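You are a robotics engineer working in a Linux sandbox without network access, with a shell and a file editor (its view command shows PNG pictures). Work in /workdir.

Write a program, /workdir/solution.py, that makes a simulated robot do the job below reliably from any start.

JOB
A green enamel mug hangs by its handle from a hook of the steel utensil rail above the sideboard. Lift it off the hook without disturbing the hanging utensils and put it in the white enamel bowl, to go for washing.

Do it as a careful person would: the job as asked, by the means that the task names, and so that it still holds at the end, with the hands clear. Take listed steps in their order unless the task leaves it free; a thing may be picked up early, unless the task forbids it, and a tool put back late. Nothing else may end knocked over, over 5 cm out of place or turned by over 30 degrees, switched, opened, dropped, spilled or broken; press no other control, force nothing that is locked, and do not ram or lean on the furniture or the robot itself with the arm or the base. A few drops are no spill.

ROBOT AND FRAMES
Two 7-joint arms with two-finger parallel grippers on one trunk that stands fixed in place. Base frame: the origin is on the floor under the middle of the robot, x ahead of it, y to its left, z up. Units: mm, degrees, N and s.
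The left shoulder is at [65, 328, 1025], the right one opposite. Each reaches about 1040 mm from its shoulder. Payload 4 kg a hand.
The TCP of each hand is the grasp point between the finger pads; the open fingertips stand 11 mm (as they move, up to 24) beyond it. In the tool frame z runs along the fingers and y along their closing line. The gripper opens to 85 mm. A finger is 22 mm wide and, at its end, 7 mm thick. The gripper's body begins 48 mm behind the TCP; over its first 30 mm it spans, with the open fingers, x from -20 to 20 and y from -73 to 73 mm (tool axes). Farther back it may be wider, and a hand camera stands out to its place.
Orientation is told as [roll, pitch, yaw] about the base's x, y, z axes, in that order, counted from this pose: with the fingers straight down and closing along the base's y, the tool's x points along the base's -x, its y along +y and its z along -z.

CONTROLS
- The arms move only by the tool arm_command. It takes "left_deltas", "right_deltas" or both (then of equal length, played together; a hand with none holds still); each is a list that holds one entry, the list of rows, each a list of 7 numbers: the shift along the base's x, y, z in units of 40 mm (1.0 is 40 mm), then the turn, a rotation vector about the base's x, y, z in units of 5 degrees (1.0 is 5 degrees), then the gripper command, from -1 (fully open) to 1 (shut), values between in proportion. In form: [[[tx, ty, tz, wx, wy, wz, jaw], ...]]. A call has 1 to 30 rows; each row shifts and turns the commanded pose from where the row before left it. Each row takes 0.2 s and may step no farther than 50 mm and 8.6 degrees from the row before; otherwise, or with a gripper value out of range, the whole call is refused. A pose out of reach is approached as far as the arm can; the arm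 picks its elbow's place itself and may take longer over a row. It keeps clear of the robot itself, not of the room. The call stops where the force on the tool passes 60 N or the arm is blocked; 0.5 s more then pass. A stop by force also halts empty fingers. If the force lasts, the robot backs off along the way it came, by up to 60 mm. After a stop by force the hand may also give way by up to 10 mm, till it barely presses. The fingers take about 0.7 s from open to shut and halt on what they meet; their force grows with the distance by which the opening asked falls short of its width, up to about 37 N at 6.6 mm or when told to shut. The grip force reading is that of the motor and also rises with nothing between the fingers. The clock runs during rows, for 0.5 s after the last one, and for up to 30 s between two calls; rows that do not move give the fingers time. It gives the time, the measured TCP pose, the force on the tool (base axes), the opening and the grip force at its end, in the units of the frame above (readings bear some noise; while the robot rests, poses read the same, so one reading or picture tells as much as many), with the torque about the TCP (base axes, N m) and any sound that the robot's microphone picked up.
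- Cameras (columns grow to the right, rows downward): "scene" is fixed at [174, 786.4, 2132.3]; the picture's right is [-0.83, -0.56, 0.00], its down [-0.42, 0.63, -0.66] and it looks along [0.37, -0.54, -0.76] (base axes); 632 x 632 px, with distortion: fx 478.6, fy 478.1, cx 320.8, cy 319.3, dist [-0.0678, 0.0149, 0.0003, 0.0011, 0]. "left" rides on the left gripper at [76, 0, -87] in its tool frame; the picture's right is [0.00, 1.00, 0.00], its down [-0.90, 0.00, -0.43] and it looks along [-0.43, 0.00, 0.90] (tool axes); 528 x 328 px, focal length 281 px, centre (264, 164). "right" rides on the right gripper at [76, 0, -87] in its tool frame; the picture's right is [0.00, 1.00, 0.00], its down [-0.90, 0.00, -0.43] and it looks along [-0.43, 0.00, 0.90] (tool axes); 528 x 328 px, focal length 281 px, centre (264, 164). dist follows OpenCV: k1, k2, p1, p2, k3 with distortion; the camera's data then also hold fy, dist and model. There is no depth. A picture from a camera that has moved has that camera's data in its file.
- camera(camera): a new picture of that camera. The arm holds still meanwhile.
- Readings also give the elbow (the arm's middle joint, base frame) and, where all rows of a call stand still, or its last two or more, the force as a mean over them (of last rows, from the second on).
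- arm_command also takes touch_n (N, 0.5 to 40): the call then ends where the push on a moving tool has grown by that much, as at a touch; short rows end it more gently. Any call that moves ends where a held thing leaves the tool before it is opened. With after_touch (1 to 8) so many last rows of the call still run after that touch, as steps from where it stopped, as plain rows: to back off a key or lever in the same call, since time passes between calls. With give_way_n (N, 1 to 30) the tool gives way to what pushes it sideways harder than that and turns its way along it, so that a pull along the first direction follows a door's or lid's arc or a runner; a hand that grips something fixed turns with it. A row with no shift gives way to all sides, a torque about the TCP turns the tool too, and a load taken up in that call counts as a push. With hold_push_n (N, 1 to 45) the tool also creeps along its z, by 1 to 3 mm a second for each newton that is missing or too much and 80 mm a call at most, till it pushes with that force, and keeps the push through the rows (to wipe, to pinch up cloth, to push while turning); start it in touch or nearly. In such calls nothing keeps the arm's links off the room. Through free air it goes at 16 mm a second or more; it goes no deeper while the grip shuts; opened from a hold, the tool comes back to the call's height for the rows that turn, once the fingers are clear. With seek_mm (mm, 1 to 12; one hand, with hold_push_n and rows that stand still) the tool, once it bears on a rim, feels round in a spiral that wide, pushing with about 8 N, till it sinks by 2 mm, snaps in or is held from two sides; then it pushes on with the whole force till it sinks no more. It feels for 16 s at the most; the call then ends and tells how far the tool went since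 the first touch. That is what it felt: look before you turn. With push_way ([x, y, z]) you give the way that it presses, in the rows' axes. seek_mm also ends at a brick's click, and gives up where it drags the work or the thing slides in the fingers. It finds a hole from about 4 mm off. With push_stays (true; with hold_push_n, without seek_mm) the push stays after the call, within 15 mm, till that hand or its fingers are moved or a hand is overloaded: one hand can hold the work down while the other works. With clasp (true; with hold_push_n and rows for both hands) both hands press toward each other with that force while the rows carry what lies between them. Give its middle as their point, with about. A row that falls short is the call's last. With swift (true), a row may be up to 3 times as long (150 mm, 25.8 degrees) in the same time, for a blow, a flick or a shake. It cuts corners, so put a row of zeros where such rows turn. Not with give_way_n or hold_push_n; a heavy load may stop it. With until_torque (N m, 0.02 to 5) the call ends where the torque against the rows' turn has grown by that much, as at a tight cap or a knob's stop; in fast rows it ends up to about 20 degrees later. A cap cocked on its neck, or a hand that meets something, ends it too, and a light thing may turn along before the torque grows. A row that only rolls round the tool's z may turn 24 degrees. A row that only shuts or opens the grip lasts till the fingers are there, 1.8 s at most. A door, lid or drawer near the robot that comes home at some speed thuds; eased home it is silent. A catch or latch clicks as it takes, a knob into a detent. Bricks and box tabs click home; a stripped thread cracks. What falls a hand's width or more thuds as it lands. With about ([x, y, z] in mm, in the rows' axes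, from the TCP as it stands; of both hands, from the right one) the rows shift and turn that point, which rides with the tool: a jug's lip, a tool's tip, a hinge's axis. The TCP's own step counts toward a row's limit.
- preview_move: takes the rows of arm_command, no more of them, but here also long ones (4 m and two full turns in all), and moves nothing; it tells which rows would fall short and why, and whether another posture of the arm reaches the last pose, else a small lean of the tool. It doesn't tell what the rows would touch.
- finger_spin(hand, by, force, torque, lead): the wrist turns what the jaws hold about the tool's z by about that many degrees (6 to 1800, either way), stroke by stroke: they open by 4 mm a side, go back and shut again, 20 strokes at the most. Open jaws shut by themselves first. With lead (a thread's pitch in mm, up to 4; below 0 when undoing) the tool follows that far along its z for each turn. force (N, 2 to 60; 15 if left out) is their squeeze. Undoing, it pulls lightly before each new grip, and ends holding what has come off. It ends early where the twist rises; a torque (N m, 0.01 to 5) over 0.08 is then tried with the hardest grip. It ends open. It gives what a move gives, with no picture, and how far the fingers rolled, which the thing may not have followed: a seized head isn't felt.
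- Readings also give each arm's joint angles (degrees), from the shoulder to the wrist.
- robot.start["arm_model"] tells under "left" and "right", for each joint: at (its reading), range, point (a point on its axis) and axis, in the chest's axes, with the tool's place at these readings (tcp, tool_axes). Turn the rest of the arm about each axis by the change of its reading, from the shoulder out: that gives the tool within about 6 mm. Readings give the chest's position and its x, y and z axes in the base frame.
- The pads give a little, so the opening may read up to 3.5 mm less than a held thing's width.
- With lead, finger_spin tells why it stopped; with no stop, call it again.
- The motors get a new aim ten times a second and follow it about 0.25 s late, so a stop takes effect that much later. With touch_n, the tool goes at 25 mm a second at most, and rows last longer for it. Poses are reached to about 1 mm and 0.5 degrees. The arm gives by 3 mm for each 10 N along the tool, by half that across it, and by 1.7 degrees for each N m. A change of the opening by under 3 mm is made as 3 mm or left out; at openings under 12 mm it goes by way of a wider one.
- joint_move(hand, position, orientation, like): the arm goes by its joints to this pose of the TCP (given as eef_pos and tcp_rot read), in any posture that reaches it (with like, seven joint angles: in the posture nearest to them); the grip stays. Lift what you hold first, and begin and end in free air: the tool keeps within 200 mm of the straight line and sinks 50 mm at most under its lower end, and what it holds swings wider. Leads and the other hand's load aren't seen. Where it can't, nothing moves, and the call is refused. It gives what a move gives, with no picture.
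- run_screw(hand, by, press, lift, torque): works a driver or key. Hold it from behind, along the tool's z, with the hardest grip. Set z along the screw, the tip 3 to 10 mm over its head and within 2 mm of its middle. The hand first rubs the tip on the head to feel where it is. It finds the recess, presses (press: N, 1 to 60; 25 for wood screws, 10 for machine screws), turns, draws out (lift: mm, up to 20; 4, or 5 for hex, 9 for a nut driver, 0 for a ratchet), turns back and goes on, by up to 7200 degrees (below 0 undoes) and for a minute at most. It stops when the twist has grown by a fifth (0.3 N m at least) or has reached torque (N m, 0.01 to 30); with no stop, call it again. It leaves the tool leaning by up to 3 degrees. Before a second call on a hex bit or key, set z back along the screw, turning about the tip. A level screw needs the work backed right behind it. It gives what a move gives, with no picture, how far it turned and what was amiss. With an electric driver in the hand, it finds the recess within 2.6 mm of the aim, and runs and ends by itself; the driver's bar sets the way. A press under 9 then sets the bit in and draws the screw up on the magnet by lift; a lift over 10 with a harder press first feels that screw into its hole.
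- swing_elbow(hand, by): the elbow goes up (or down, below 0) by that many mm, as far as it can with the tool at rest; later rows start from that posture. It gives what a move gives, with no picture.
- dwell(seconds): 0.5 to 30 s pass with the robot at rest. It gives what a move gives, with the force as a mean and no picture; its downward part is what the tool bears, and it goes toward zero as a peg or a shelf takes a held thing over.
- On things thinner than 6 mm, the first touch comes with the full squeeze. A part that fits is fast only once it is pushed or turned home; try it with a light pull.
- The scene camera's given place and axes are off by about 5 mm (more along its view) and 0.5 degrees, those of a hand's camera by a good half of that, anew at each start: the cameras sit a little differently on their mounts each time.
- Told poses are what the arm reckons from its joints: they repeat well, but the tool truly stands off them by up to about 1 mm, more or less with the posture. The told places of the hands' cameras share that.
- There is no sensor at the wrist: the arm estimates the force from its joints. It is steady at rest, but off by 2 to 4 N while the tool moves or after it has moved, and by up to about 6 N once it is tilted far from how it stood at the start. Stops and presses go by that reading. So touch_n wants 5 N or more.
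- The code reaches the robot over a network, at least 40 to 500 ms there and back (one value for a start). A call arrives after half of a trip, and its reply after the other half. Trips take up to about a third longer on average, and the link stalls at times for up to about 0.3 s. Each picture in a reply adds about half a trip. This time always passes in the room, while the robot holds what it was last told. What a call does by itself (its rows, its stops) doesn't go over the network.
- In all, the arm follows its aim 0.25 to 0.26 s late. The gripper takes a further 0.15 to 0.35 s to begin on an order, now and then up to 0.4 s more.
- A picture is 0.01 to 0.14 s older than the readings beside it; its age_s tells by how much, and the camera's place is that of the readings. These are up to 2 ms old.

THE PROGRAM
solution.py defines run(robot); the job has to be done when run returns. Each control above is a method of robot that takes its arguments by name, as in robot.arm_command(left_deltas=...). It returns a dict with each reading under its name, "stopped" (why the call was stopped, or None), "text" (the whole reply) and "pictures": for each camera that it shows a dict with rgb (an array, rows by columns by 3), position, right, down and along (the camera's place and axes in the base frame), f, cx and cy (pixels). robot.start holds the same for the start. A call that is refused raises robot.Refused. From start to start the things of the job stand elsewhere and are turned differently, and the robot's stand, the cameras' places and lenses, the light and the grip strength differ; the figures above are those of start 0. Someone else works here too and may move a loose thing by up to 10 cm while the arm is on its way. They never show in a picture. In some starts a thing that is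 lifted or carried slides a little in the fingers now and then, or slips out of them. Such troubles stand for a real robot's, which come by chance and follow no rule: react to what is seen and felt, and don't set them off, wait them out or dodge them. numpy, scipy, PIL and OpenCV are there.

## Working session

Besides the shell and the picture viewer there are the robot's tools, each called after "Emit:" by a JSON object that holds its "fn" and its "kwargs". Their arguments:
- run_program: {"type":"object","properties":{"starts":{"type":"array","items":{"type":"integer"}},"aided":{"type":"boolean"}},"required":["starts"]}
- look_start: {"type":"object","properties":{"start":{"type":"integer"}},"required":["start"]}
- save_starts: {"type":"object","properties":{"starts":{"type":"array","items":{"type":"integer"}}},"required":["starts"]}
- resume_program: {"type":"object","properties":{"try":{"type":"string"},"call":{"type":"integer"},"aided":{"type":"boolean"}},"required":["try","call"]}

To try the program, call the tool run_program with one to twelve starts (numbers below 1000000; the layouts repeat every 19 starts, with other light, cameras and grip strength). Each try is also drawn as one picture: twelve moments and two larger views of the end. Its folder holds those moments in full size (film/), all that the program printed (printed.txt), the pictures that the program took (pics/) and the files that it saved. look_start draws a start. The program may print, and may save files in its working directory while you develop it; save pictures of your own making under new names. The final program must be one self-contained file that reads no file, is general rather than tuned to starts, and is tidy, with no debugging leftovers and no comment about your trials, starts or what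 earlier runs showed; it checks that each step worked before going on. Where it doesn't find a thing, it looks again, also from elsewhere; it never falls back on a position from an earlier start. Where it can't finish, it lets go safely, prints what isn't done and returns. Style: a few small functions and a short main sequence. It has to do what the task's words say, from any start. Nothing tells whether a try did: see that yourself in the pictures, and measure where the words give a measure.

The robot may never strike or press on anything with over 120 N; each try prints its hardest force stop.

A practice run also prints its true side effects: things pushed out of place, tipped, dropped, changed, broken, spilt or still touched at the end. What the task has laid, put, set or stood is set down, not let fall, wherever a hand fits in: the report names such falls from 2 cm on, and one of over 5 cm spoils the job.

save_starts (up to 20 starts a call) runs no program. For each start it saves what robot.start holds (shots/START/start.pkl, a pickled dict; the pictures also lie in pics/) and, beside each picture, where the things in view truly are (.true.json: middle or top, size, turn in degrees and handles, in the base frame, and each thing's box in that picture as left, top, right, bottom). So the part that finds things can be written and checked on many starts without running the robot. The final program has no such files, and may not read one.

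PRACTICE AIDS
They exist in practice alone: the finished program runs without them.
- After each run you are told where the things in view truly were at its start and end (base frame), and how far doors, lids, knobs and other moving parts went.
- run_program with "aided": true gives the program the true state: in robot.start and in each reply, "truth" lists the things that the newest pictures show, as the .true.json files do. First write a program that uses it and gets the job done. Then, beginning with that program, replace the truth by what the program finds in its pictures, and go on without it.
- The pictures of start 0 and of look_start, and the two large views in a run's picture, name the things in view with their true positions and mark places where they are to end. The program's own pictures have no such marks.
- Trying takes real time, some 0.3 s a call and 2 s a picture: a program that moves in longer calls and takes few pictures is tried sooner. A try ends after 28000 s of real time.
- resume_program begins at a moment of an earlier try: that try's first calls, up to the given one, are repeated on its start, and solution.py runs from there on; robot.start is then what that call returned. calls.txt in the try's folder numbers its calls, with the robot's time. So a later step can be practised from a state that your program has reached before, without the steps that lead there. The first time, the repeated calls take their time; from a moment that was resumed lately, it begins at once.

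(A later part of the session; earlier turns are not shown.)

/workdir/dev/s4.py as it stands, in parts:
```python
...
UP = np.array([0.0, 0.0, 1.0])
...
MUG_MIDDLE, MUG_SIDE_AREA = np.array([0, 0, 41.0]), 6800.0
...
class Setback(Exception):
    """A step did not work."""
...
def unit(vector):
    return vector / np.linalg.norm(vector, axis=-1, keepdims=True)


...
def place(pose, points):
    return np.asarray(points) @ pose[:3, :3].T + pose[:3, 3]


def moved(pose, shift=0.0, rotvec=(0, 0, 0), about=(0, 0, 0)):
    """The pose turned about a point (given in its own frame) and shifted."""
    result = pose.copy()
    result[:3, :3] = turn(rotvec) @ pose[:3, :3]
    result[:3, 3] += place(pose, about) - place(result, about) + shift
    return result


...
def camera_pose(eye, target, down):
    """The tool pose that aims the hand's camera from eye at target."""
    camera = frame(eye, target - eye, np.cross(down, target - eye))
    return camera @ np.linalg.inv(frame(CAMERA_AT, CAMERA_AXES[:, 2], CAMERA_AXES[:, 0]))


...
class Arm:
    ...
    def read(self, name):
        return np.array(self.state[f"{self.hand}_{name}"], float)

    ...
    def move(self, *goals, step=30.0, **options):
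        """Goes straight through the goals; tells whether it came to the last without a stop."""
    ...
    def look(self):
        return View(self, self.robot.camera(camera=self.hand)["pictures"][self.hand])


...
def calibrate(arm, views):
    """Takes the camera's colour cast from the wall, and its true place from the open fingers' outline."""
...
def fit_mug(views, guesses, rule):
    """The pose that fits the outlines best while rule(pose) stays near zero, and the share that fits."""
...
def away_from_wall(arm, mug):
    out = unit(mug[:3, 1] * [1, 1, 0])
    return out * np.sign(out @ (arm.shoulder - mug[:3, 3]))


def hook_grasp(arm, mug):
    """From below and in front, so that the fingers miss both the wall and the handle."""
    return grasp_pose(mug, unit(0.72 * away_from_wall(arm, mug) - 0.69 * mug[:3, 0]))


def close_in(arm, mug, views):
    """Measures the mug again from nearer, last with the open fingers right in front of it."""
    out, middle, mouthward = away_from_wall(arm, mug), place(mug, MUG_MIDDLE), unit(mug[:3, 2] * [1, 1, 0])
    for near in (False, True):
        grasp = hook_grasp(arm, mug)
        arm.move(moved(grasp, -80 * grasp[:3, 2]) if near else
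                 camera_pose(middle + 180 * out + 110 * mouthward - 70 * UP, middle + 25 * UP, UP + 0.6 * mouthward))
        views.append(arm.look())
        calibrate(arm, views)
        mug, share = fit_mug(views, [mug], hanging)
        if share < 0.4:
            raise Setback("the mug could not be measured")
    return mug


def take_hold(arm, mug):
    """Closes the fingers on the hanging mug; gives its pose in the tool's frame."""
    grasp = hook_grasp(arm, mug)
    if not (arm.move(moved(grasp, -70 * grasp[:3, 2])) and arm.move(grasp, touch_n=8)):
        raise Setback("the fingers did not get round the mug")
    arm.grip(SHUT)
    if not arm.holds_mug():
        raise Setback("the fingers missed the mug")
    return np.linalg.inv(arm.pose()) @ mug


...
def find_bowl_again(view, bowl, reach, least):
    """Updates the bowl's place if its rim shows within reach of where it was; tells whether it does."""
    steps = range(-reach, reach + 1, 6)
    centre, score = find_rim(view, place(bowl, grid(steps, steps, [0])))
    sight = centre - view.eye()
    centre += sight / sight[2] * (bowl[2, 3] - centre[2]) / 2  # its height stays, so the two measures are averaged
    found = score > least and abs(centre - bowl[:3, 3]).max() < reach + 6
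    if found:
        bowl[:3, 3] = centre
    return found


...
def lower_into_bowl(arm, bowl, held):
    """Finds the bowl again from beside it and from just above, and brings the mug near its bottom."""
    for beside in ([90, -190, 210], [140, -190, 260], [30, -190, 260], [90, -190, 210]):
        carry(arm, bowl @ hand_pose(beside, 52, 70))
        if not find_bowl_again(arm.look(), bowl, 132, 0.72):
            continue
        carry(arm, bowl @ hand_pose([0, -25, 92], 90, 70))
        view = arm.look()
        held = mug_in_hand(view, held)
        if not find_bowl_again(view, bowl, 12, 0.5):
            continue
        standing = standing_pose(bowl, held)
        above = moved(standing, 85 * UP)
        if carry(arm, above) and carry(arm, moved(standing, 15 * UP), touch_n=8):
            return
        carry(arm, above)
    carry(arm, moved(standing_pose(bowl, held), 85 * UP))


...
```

Emit:
{"fn": "run_program", "kwargs": {"starts": [0,15,9,3]}}

```text
start 0: the program ran to its end; ended at 57 s after 36 calls; force stops 0; side effects: none; picture: runs/017_start0/film.png
truly, at the start (base frame, mm): enamel mug middle [716.0, 386.0, 1558.0], turned 89.0 degrees; enamel bowl middle [369.0, 395.0, 886.0], turned 90.0 degrees; dispenser bottle middle [662.0, -560.0, 1114.0], turned -115.0 degrees; lantern charger middle [570.0, 350.0, 870.0], turned -90.0 degrees; lantern middle [410.0, 600.0, 971.0], turned -90.0 degrees; lantern switch middle [361.0, 582.0, 900.0], turned to -9.0 degrees (shut -9.0, open 9.0); rechargeable cell middle [391.0, 102.0, 871.0], turned -10.0 degrees; hibiscus drawer middle [635.0, 578.0, 1164.0], slid to 0.0 (shut 0.0, open 117.0); mace drawer middle [635.0, 578.0, 1064.0], slid to 0.0 (shut 0.0, open 117.0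); sprung minus contact middle [524.0, 100.0, 893.0], slid to -0.0 (shut 0.0, open 4.0); cardamom drawer middle [635.0, 578.0, 1264.0], slid to 0.0 (shut 0.0, open 117.0); lantern charger plug middle [758.0, 370.0, 1000.0], turned -90.0 degrees; cell charger middle [570.0, 100.0, 878.0], turned -90.0 degrees; lantern charger wall switch middle [757.0, 304.0, 999.0], turned to 9.0 degrees (shut -9.0, open 9.0); lantern charger cord middle [714.0, 367.0, 888.0]; selim pod drawer middle [635.0, 578.0, 1364.0], slid to 0.0 (shut 0.0, open 117.0)
truly, at the end (base frame, mm): enamel mug middle [359.0, 402.0, 900.0], turned 138.0 degrees; enamel bowl middle [369.0, 395.0, 886.0], turned 90.0 degrees; dispenser bottle middle [662.0, -560.0, 1114.0], turned -115.0 degrees; lantern charger middle [570.0, 350.0, 870.0], turned -90.0 degrees; rechargeable cell middle [391.0, 102.0, 871.0], turned -10.0 degrees; lantern switch middle [361.0, 582.0, 900.0], turned to -9.0 degrees (shut -9.0, open 9.0); lantern middle [410.0, 600.0, 971.0], turned -90.0 degrees; cell charger middle [570.0, 100.0, 878.0], turned -90.0 degrees; match drawer middle [450.0, 197.0, 721.0], slid to 0.0 (shut 0.0, open 281.0); mace drawer middle [635.0, 578.0, 1064.0], slid to 0.0 (shut 0.0, open 117.0); lantern charger cord middle [714.0, 367.0, 888.0]; lantern charger plug middle [758.0, 370.0, 1000.0], turned -90.0 degrees; lantern charger wall switch middle [757.0, 304.0, 999.0], turned to 9.0 degrees (shut -9.0, open 9.0); hibiscus drawer middle [635.0, 578.0, 1164.0], slid to 0.0 (shut 0.0, open 117.0); cell charger plug middle [758.0, 150.0, 1000.0], turned -90.0 degrees; cell charger cord middle [714.0, 139.0, 888.0]
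truly, parts that move: lantern switch turns from -9 (shut) to 9 (open) degrees: -9 at the start, -9 to -9 on the way, -9 at the end; hibiscus drawer slides from 0 (shut) to 117 (open) mm: 0 at the start, 0 to 0 on the way, 0 at the end; mace drawer slides from 0 (shut) to 117 (open) mm: 0 at the start, 0 to 0 on the way, 0 at the end; sprung minus contact slides from 0 (shut) to 4 (open) mm: -0 at the start, -0 to -0 on the way, -0 at the end; cardamom drawer slides from 0 (shut) to 117 (open) mm: 0 at the start, 0 to 0 on the way, 0 at the end; lantern charger wall switch turns from -9 (shut) to 9 (open) degrees: 9 at the start, 9 to 9 on the way, 9 at the end; selim pod drawer slides from 0 (shut) to 117 (open) mm: 0 at the start, 0 to 0 on the way, 0 at the end; coriander drawer slides from 0 (shut) to 117 (open) mm: 0 at the start, 0 to 0 on the way, 0 at the end
bowl left [371.2 398.4 910.8] 0.96
bowl right [ 619.4 -500.3 1058.3] 0.49
bowl left [370.9 396.9 920.3] 0.99
bowl right [ 517.2 -522.9  996.3] 0.35
bowl left [370.1 398.  914.6] 0.95
bowl right [428.8  37.2 959.6] 0.47
bowl left [371.6 396.3 919.5] 0.99
mug [ 715.6  416.6 1524. ] 0.98
mug [ 717.3  417.7 1525.3] 0.92 [-3.9 -1.5 -1.5]
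mug [ 717.4  418.7 1525.8] 0.9 [-3.9 -1.5 -1.5]
rim [368.  395.1 913.8] 0.96
held [ 2.4 -0.6  1.8] 33.5 0.65
rim [369.6 394.3 914.5] 0.82
touch -3.9 78.0
rim [369.6 393.4 916.5] 0.85
green 0.28
Done: the mug is in the bowl.

start 15: the program ran to its end; ended at 71 s after 40 calls; force stops 0; side effects: none; picture: runs/017_start15/film.png
truly, at the start (base frame, mm): enamel mug middle [709.0, -516.0, 1558.0], turned 44.0 degrees; enamel bowl middle [537.0, -250.0, 886.0], turned 47.0 degrees; rechargeable cell middle [278.0, -487.0, 871.0], turned -55.0 degrees; sprung minus contact middle [370.0, -582.0, 893.0], slid to -0.0 (shut 0.0, open 4.0); lantern charger middle [580.0, -438.0, 870.0], turned -135.0 degrees; lantern middle [643.0, -148.0, 971.0], turned -135.0 degrees; lantern switch middle [596.0, -127.0, 900.0], turned to -9.0 degrees (shut -9.0, open 9.0); cell charger middle [403.0, -615.0, 878.0], turned -135.0 degrees; hibiscus drawer middle [787.0, -324.0, 1164.0], slid to 0.0 (shut 0.0, open 117.0); mace drawer middle [787.0, -324.0, 1064.0], slid to 0.0 (shut 0.0, open 117.0); match drawer middle [387.0, -462.0, 721.0], slid to 0.0 (shut 0.0, open 281.0); cardamom drawer middle [787.0, -324.0, 1264.0], slid to 0.0 (shut 0.0, open 117.0); cell charger plug middle [571.0, -712.0, 1000.0], turned -135.0 degrees; lantern charger cord middle [694.0, -529.0, 888.0]
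truly, at the end (base frame, mm): enamel mug middle [534.0, -239.0, 900.0], turned 93.0 degrees; enamel bowl middle [537.0, -250.0, 886.0], turned 47.0 degrees; lantern charger middle [580.0, -438.0, 870.0], turned -135.0 degrees; lantern middle [643.0, -148.0, 971.0], turned -135.0 degrees; lantern switch middle [596.0, -127.0, 900.0], turned to -9.0 degrees (shut -9.0, open 9.0); mace drawer middle [787.0, -324.0, 1064.0], slid to 0.0 (shut 0.0, open 117.0); rechargeable cell middle [278.0, -487.0, 871.0], turned -55.0 degrees; hibiscus drawer middle [787.0, -324.0, 1164.0], slid to 0.0 (shut 0.0, open 117.0); cell charger middle [403.0, -615.0, 878.0], turned -135.0 degrees; match drawer middle [387.0, -462.0, 721.0], slid to 0.0 (shut 0.0, open 281.0); cardamom drawer middle [787.0, -324.0, 1264.0], slid to 0.0 (shut 0.0, open 117.0); cell charger plug middle [571.0, -712.0, 1000.0], turned -135.0 degrees; garlic drawer middle [882.0, -228.0, 1064.0], slid to 0.0 (shut 0.0, open 117.0); cell charger cord middle [533.0, -689.0, 888.0]; lemon grass drawer middle [882.0, -228.0, 1164.0], slid to 0.0 (shut 0.0, open 117.0); bulb drawer middle [707.0, -142.0, 721.0], slid to 0.0 (shut 0.0, open 281.0)
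truly, parts that move: sprung minus contact slides from 0 (shut) to 4 (open) mm: -0 at the start, -0 to -0 on the way, -0 at the end; lantern switch turns from -9 (shut) to 9 (open) degrees: -9 at the start, -9 to -9 on the way, -9 at the end; hibiscus drawer slides from 0 (shut) to 117 (open) mm: 0 at the start, 0 to 0 on the way, 0 at the end; mace drawer slides from 0 (shut) to 117 (open) mm: 0 at the start, 0 to 0 on the way, 0 at the end; match drawer slides from 0 (shut) to 281 (open) mm: 0 at the start, 0 to 0 on the way, 0 at the end; cardamom drawer slides from 0 (shut) to 117 (open) mm: 0 at the start, 0 to 0 on the way, 0 at the end; selim pod drawer slides from 0 (shut) to 117 (open) mm: 0 at the start, 0 to 0 on the way, 0 at the end; coriander drawer slides from 0 (shut) to 117 (open) mm: 0 at the start, 0 to 0 on the way, 0 at the end
bowl left [ 411.1  518.3 1014.5] 0.47
bowl right [ 534.5 -251.7  918.1] 0.87
bowl left [366.5 811.9 798.9] 0.43
bowl right [ 524.8 -253.   930.2] 0.91
bowl left [ 257.2  680.2 1006.2] 0.32
bowl right [ 534.1 -252.2  921.6] 1.0
bowl left [190.6 235.  849.6] 0.7
bowl right [ 528.9 -251.9  923.7] 1.0
mug [ 727.1 -494.  1522.4] 0.83
mug [ 728.4 -493.2 1524.2] 0.77 [ 0.7  0.5 -3.6]
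mug [ 729.7 -492.9 1525.3] 0.77 [ 0.7  0.5 -3.6]
rim [ 531.3 -254.7  921. ] 0.9
held [-2.5  2.3  2.2] 36.8 0.61
rim [ 536.5 -248.7  916.3] 0.95
touch -1.5 78.1
rim [ 536.6 -248.8  917.5] 0.85
green 0.29
Done: the mug is in the bowl.

start 9: the program ran to its end; ended at 61 s after 38 calls; force stops 0; side effects: none; picture: runs/017_start9/film.png
truly, at the start (base frame, mm): enamel mug middle [666.0, -363.0, 1558.0], turned 89.0 degrees; enamel bowl middle [336.0, -308.0, 886.0], turned 172.0 degrees; sesame drawer middle [585.0, 368.0, 1164.0], slid to 0.0 (shut 0.0, open 117.0); tamarind drawer middle [585.0, 368.0, 1064.0], slid to 0.0 (shut 0.0, open 117.0); basil drawer middle [585.0, 232.0, 1164.0], slid to 0.0 (shut 0.0, open 117.0); vanilla drawer middle [585.0, 232.0, 1064.0], slid to 0.0 (shut 0.0, open 117.0); locust bean drawer middle [585.0, 368.0, 1264.0], slid to 0.0 (shut 0.0, open 117.0); lantern middle [360.0, -150.0, 971.0], turned -90.0 degrees; hibiscus drawer middle [585.0, -173.0, 1164.0], slid to 0.0 (shut 0.0, open 117.0); dried shrimp drawer middle [585.0, 232.0, 1264.0], slid to 0.0 (shut 0.0, open 117.0); mustard seed drawer middle [585.0, 503.0, 1164.0], slid to 0.0 (shut 0.0, open 117.0); mace drawer middle [585.0, -173.0, 1064.0], slid to 0.0 (shut 0.0, open 117.0); moringa drawer middle [585.0, 503.0, 1064.0], slid to 0.0 (shut 0.0, open 117.0); lantern switch middle [311.0, -168.0, 900.0], turned to -9.0 degrees (shut -9.0, open 9.0); cardamom drawer middle [585.0, -173.0, 1264.0], slid to 0.0 (shut 0.0, open 117.0); melon seed drawer middle [585.0, 503.0, 1264.0], slid to 0.0 (shut 0.0, open 117.0)
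truly, at the end (base frame, mm): enamel mug middle [327.0, -299.0, 900.0], turned 138.0 degrees; enamel bowl middle [336.0, -308.0, 886.0], turned 172.0 degrees; locust bean drawer middle [585.0, 368.0, 1264.0], slid to 0.0 (shut 0.0, open 117.0); sesame drawer middle [585.0, 368.0, 1164.0], slid to 0.0 (shut 0.0, open 117.0); dried shrimp drawer middle [585.0, 232.0, 1264.0], slid to 0.0 (shut 0.0, open 117.0); paprika drawer middle [585.0, 368.0, 1364.0], slid to 0.0 (shut 0.0, open 117.0); basil drawer middle [585.0, 232.0, 1164.0], slid to 0.0 (shut 0.0, open 117.0); lantern charger middle [520.0, -400.0, 870.0], turned -90.0 degrees; chilli drawer middle [585.0, 232.0, 1364.0], slid to 0.0 (shut 0.0, open 117.0); lantern middle [360.0, -150.0, 971.0], turned -90.0 degrees; lantern switch middle [311.0, -168.0, 900.0], turned to -9.0 degrees (shut -9.0, open 9.0); melon seed drawer middle [585.0, 503.0, 1264.0], slid to 0.0 (shut 0.0, open 117.0); tamarind drawer middle [585.0, 368.0, 1064.0], slid to 0.0 (shut 0.0, open 117.0); mustard seed drawer middle [585.0, 503.0, 1164.0], slid to 0.0 (shut 0.0, open 117.0); fennel drawer middle [585.0, 503.0, 1364.0], slid to 0.0 (shut 0.0, open 117.0); vanilla drawer middle [585.0, 232.0, 1064.0], slid to 0.0 (shut 0.0, open 117.0)
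truly, parts that move: sesame drawer slides from 0 (shut) to 117 (open) mm: 0 at the start, 0 to 0 on the way, 0 at the end; tamarind drawer slides from 0 (shut) to 117 (open) mm: 0 at the start, 0 to 0 on the way, 0 at the end; basil drawer slides from 0 (shut) to 117 (open) mm: 0 at the start, 0 to 0 on the way, 0 at the end; vanilla drawer slides from 0 (shut) to 117 (open) mm: 0 at the start, 0 to 0 on the way, 0 at the end; locust bean drawer slides from 0 (shut) to 117 (open) mm: 0 at the start, 0 to 0 on the way, 0 at the end; hibiscus drawer slides from 0 (shut) to 117 (open) mm: 0 at the start, 0 to 0 on the way, 0 at the end; dried shrimp drawer slides from 0 (shut) to 117 (open) mm: 0 at the start, 0 to 0 on the way, 0 at the end; mustard seed drawer slides from 0 (shut) to 117 (open) mm: 0 at the start, 0 to 0 on the way, 0 at the end
bowl left [419.5 795.8 720.8] 0.42
bowl right [ 336.4 -309.3  908.1] 1.0
bowl left [873.7 161.5 803. ] 0.36
bowl right [ 334.6 -308.3  907. ] 1.0
bowl left [262.8 633.5 985.9] 0.46
bowl right [ 335.8 -306.7  905.6] 1.0
bowl left [ 298.8  -55.3 1015.9] 0.49
bowl right [ 335.4 -308.2  913.4] 0.99
mug [ 665.  -332.1 1524.8] 0.93
mug [ 664.  -330.9 1525.5] 0.82 [ 2.7  0.2 -6.3]
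mug [ 664.7 -331.4 1525.2] 0.79 [ 1.5  0.2 -6.5]
rim [ 333.6 -308.3  916.1] 0.92
held [-0.9  0.5  1. ] 34.1 0.73
rim [ 336.1 -308.3  915.9] 0.84
touch -2.4 78.4
rim [ 335.9 -308.4  915.3] 0.75
green 0.25
Done: the mug is in the bowl.

start 3: the program ran to its end; ended at 64 s after 38 calls; force stops 0; side effects: none; picture: runs/017_start3/film.png
truly, at the start (base frame, mm): enamel mug middle [666.0, 287.0, 1558.0], turned 89.0 degrees; enamel bowl middle [322.0, 218.0, 886.0], turned -72.0 degrees; lantern middle [360.0, 500.0, 971.0], turned -90.0 degrees; hibiscus drawer middle [585.0, 478.0, 1164.0], slid to 0.0 (shut 0.0, open 117.0); mace drawer middle [585.0, 478.0, 1064.0], slid to 0.0 (shut 0.0, open 117.0); lantern switch middle [311.0, 482.0, 900.0], turned to -9.0 degrees (shut -9.0, open 9.0); cardamom drawer middle [585.0, 478.0, 1264.0], slid to 0.0 (shut 0.0, open 117.0); lantern charger middle [520.0, 250.0, 870.0], turned -90.0 degrees; sprung minus contact middle [474.0, 0.0, 893.0], slid to -0.0 (shut 0.0, open 4.0); selim pod drawer middle [585.0, 478.0, 1364.0], slid to 0.0 (shut 0.0, open 117.0); cell charger middle [520.0, 0.0, 878.0], turned -90.0 degrees; lemon grass drawer middle [585.0, 613.0, 1164.0], slid to 0.0 (shut 0.0, open 117.0); garlic drawer middle [585.0, 613.0, 1064.0], slid to 0.0 (shut 0.0, open 117.0); lantern charger plug middle [708.0, 270.0, 1000.0], turned -90.0 degrees; cell charger plug middle [708.0, 50.0, 1000.0], turned -90.0 degrees; star anise drawer middle [585.0, 613.0, 1264.0], slid to 0.0 (shut 0.0, open 117.0)
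truly, at the end (base frame, mm): enamel mug middle [312.0, 221.0, 900.0], turned 141.0 degrees; enamel bowl middle [322.0, 218.0, 886.0], turned -72.0 degrees; rechargeable cell middle [341.0, 2.0, 871.0], turned -10.0 degrees; sprung minus contact middle [474.0, 0.0, 893.0], slid to -0.0 (shut 0.0, open 4.0); lantern charger middle [520.0, 250.0, 870.0], turned -90.0 degrees; turner middle [660.0, -110.0, 1446.0], turned 180.0 degrees; cell charger middle [520.0, 0.0, 878.0], turned -90.0 degrees; match drawer middle [400.0, 97.0, 721.0], slid to 0.0 (shut 0.0, open 281.0); whisk middle [663.0, -17.0, 1462.0], turned 92.0 degrees; lantern switch middle [311.0, 482.0, 900.0], turned to -9.0 degrees (shut -9.0, open 9.0); lantern middle [360.0, 500.0, 971.0], turned -90.0 degrees; cell charger plug middle [708.0, 50.0, 1000.0], turned -90.0 degrees; cell charger cord middle [664.0, 39.0, 888.0]; lantern charger wall switch middle [707.0, 204.0, 999.0], turned to 9.0 degrees (shut -9.0, open 9.0); cell charger wall switch middle [707.0, -16.0, 999.0], turned to 9.0 degrees (shut -9.0, open 9.0); lantern charger cord middle [664.0, 267.0, 888.0]
truly, parts that move: hibiscus drawer slides from 0 (shut) to 117 (open) mm: 0 at the start, 0 to 0 on the way, 0 at the end; mace drawer slides from 0 (shut) to 117 (open) mm: 0 at the start, 0 to 0 on the way, 0 at the end; lantern switch turns from -9 (shut) to 9 (open) degrees: -9 at the start, -9 to -9 on the way, -9 at the end; cardamom drawer slides from 0 (shut) to 117 (open) mm: 0 at the start, 0 to 0 on the way, 0 at the end; sprung minus contact slides from 0 (shut) to 4 (open) mm: -0 at the start, -0 to -0 on the way, -0 at the end; selim pod drawer slides from 0 (shut) to 117 (open) mm: 0 at the start, 0 to 0 on the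 way, 0 at the end; lemon grass drawer slides from 0 (shut) to 117 (open) mm: 0 at the start, 0 to 0 on the way, 0 at the end; garlic drawer slides from 0 (shut) to 117 (open) mm: 0 at the start, 0 to 0 on the way, 0 at the end
bowl left [318.2 215.6 911.8] 1.0
bowl right [542.5  64.9 783. ] 0.45
bowl left [318.3 216.6 914.2] 1.0
bowl right [535.5  59.3 770.6] 0.44
bowl left [319.2 214.9 917.1] 1.0
bowl right [528.7  56.8 785.8] 0.37
bowl left [318.8 220.3 917.6] 0.97
mug [ 664.   315.1 1524. ] 0.9
mug [ 664.6  316.9 1525.2] 0.76 [0.9 3.  1.3]
mug [ 665.3  316.2 1526.7] 0.72 [0.2 5.1 0.5]
rim [327.2 208.4 923.9] 0.89
held [ 2.2 -0.5 -5.7] 34.9 0.48
rim [322.2 218.9 920.7] 0.63
touch -1.2 77.3
rim [323.4 218.6 917.1] 0.86
green 0.21
Done: the mug is in the bowl.
```

```bash
cd /workdir; python - <<'EOF'
s=open('dev/s4.py').read()
a=s.index('def close_in'); b=s.index('def take_hold')
s=s[:a]+'''def measure_again(arm, mug, views):
    """Adds a picture from where the hand is and fits the hanging mug anew."""
    views.append(arm.look())
    calibrate(arm, views)
    mug, share = fit_mug(views, [mug], hanging)
    if share < 0.4:
        raise Setback("the mug could not be measured")
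    return mug


def close_in(arm, mug, views):
    """Measures the mug from nearer, last with the open fingers right in front of it."""
    middle, mouthward = place(mug, MUG_MIDDLE), unit(mug[:3, 2] * [1, 1, 0])
    eye = middle + 180 * away_from_wall(arm, mug) + 110 * mouthward - 70 * UP
    arm.move(camera_pose(eye, middle + 25 * UP, UP + 0.6 * mouthward))
    mug = measure_again(arm, mug, views)
    grasp = hook_grasp(arm, mug)
    arm.move(moved(grasp, -80 * grasp[:3, 2]))
    return measure_again(arm, mug, views)


'''+s[b:]
s=s.replace('''    """Finds the bowl again from beside it and from just above, and brings the mug near its bottom."""
''','''    """Finds the bowl again from beside it and from just above, and brings the mug near its bottom.

    If that keeps failing, it ends over the place where the bowl was last seen.
    """
''')
s=s.replace('''    centre += sight / sight[2] * (bowl[2, 3] - centre[2]) / 2  # its height stays, so the two measures are averaged
''','''    centre += sight / sight[2] * (bowl[2, 3] - centre[2]) / 2  # along the sight line to the mean height
''')
open('solution.py','w').write(s)
EOF
cp solution.py dev/s5.py; grep -n "DBG\|open(" solution.py; awk '{ if (length($0)>120) print FILENAME": "FNR }' solution.py; python -c "import solution"
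```

```text
(no output)
```

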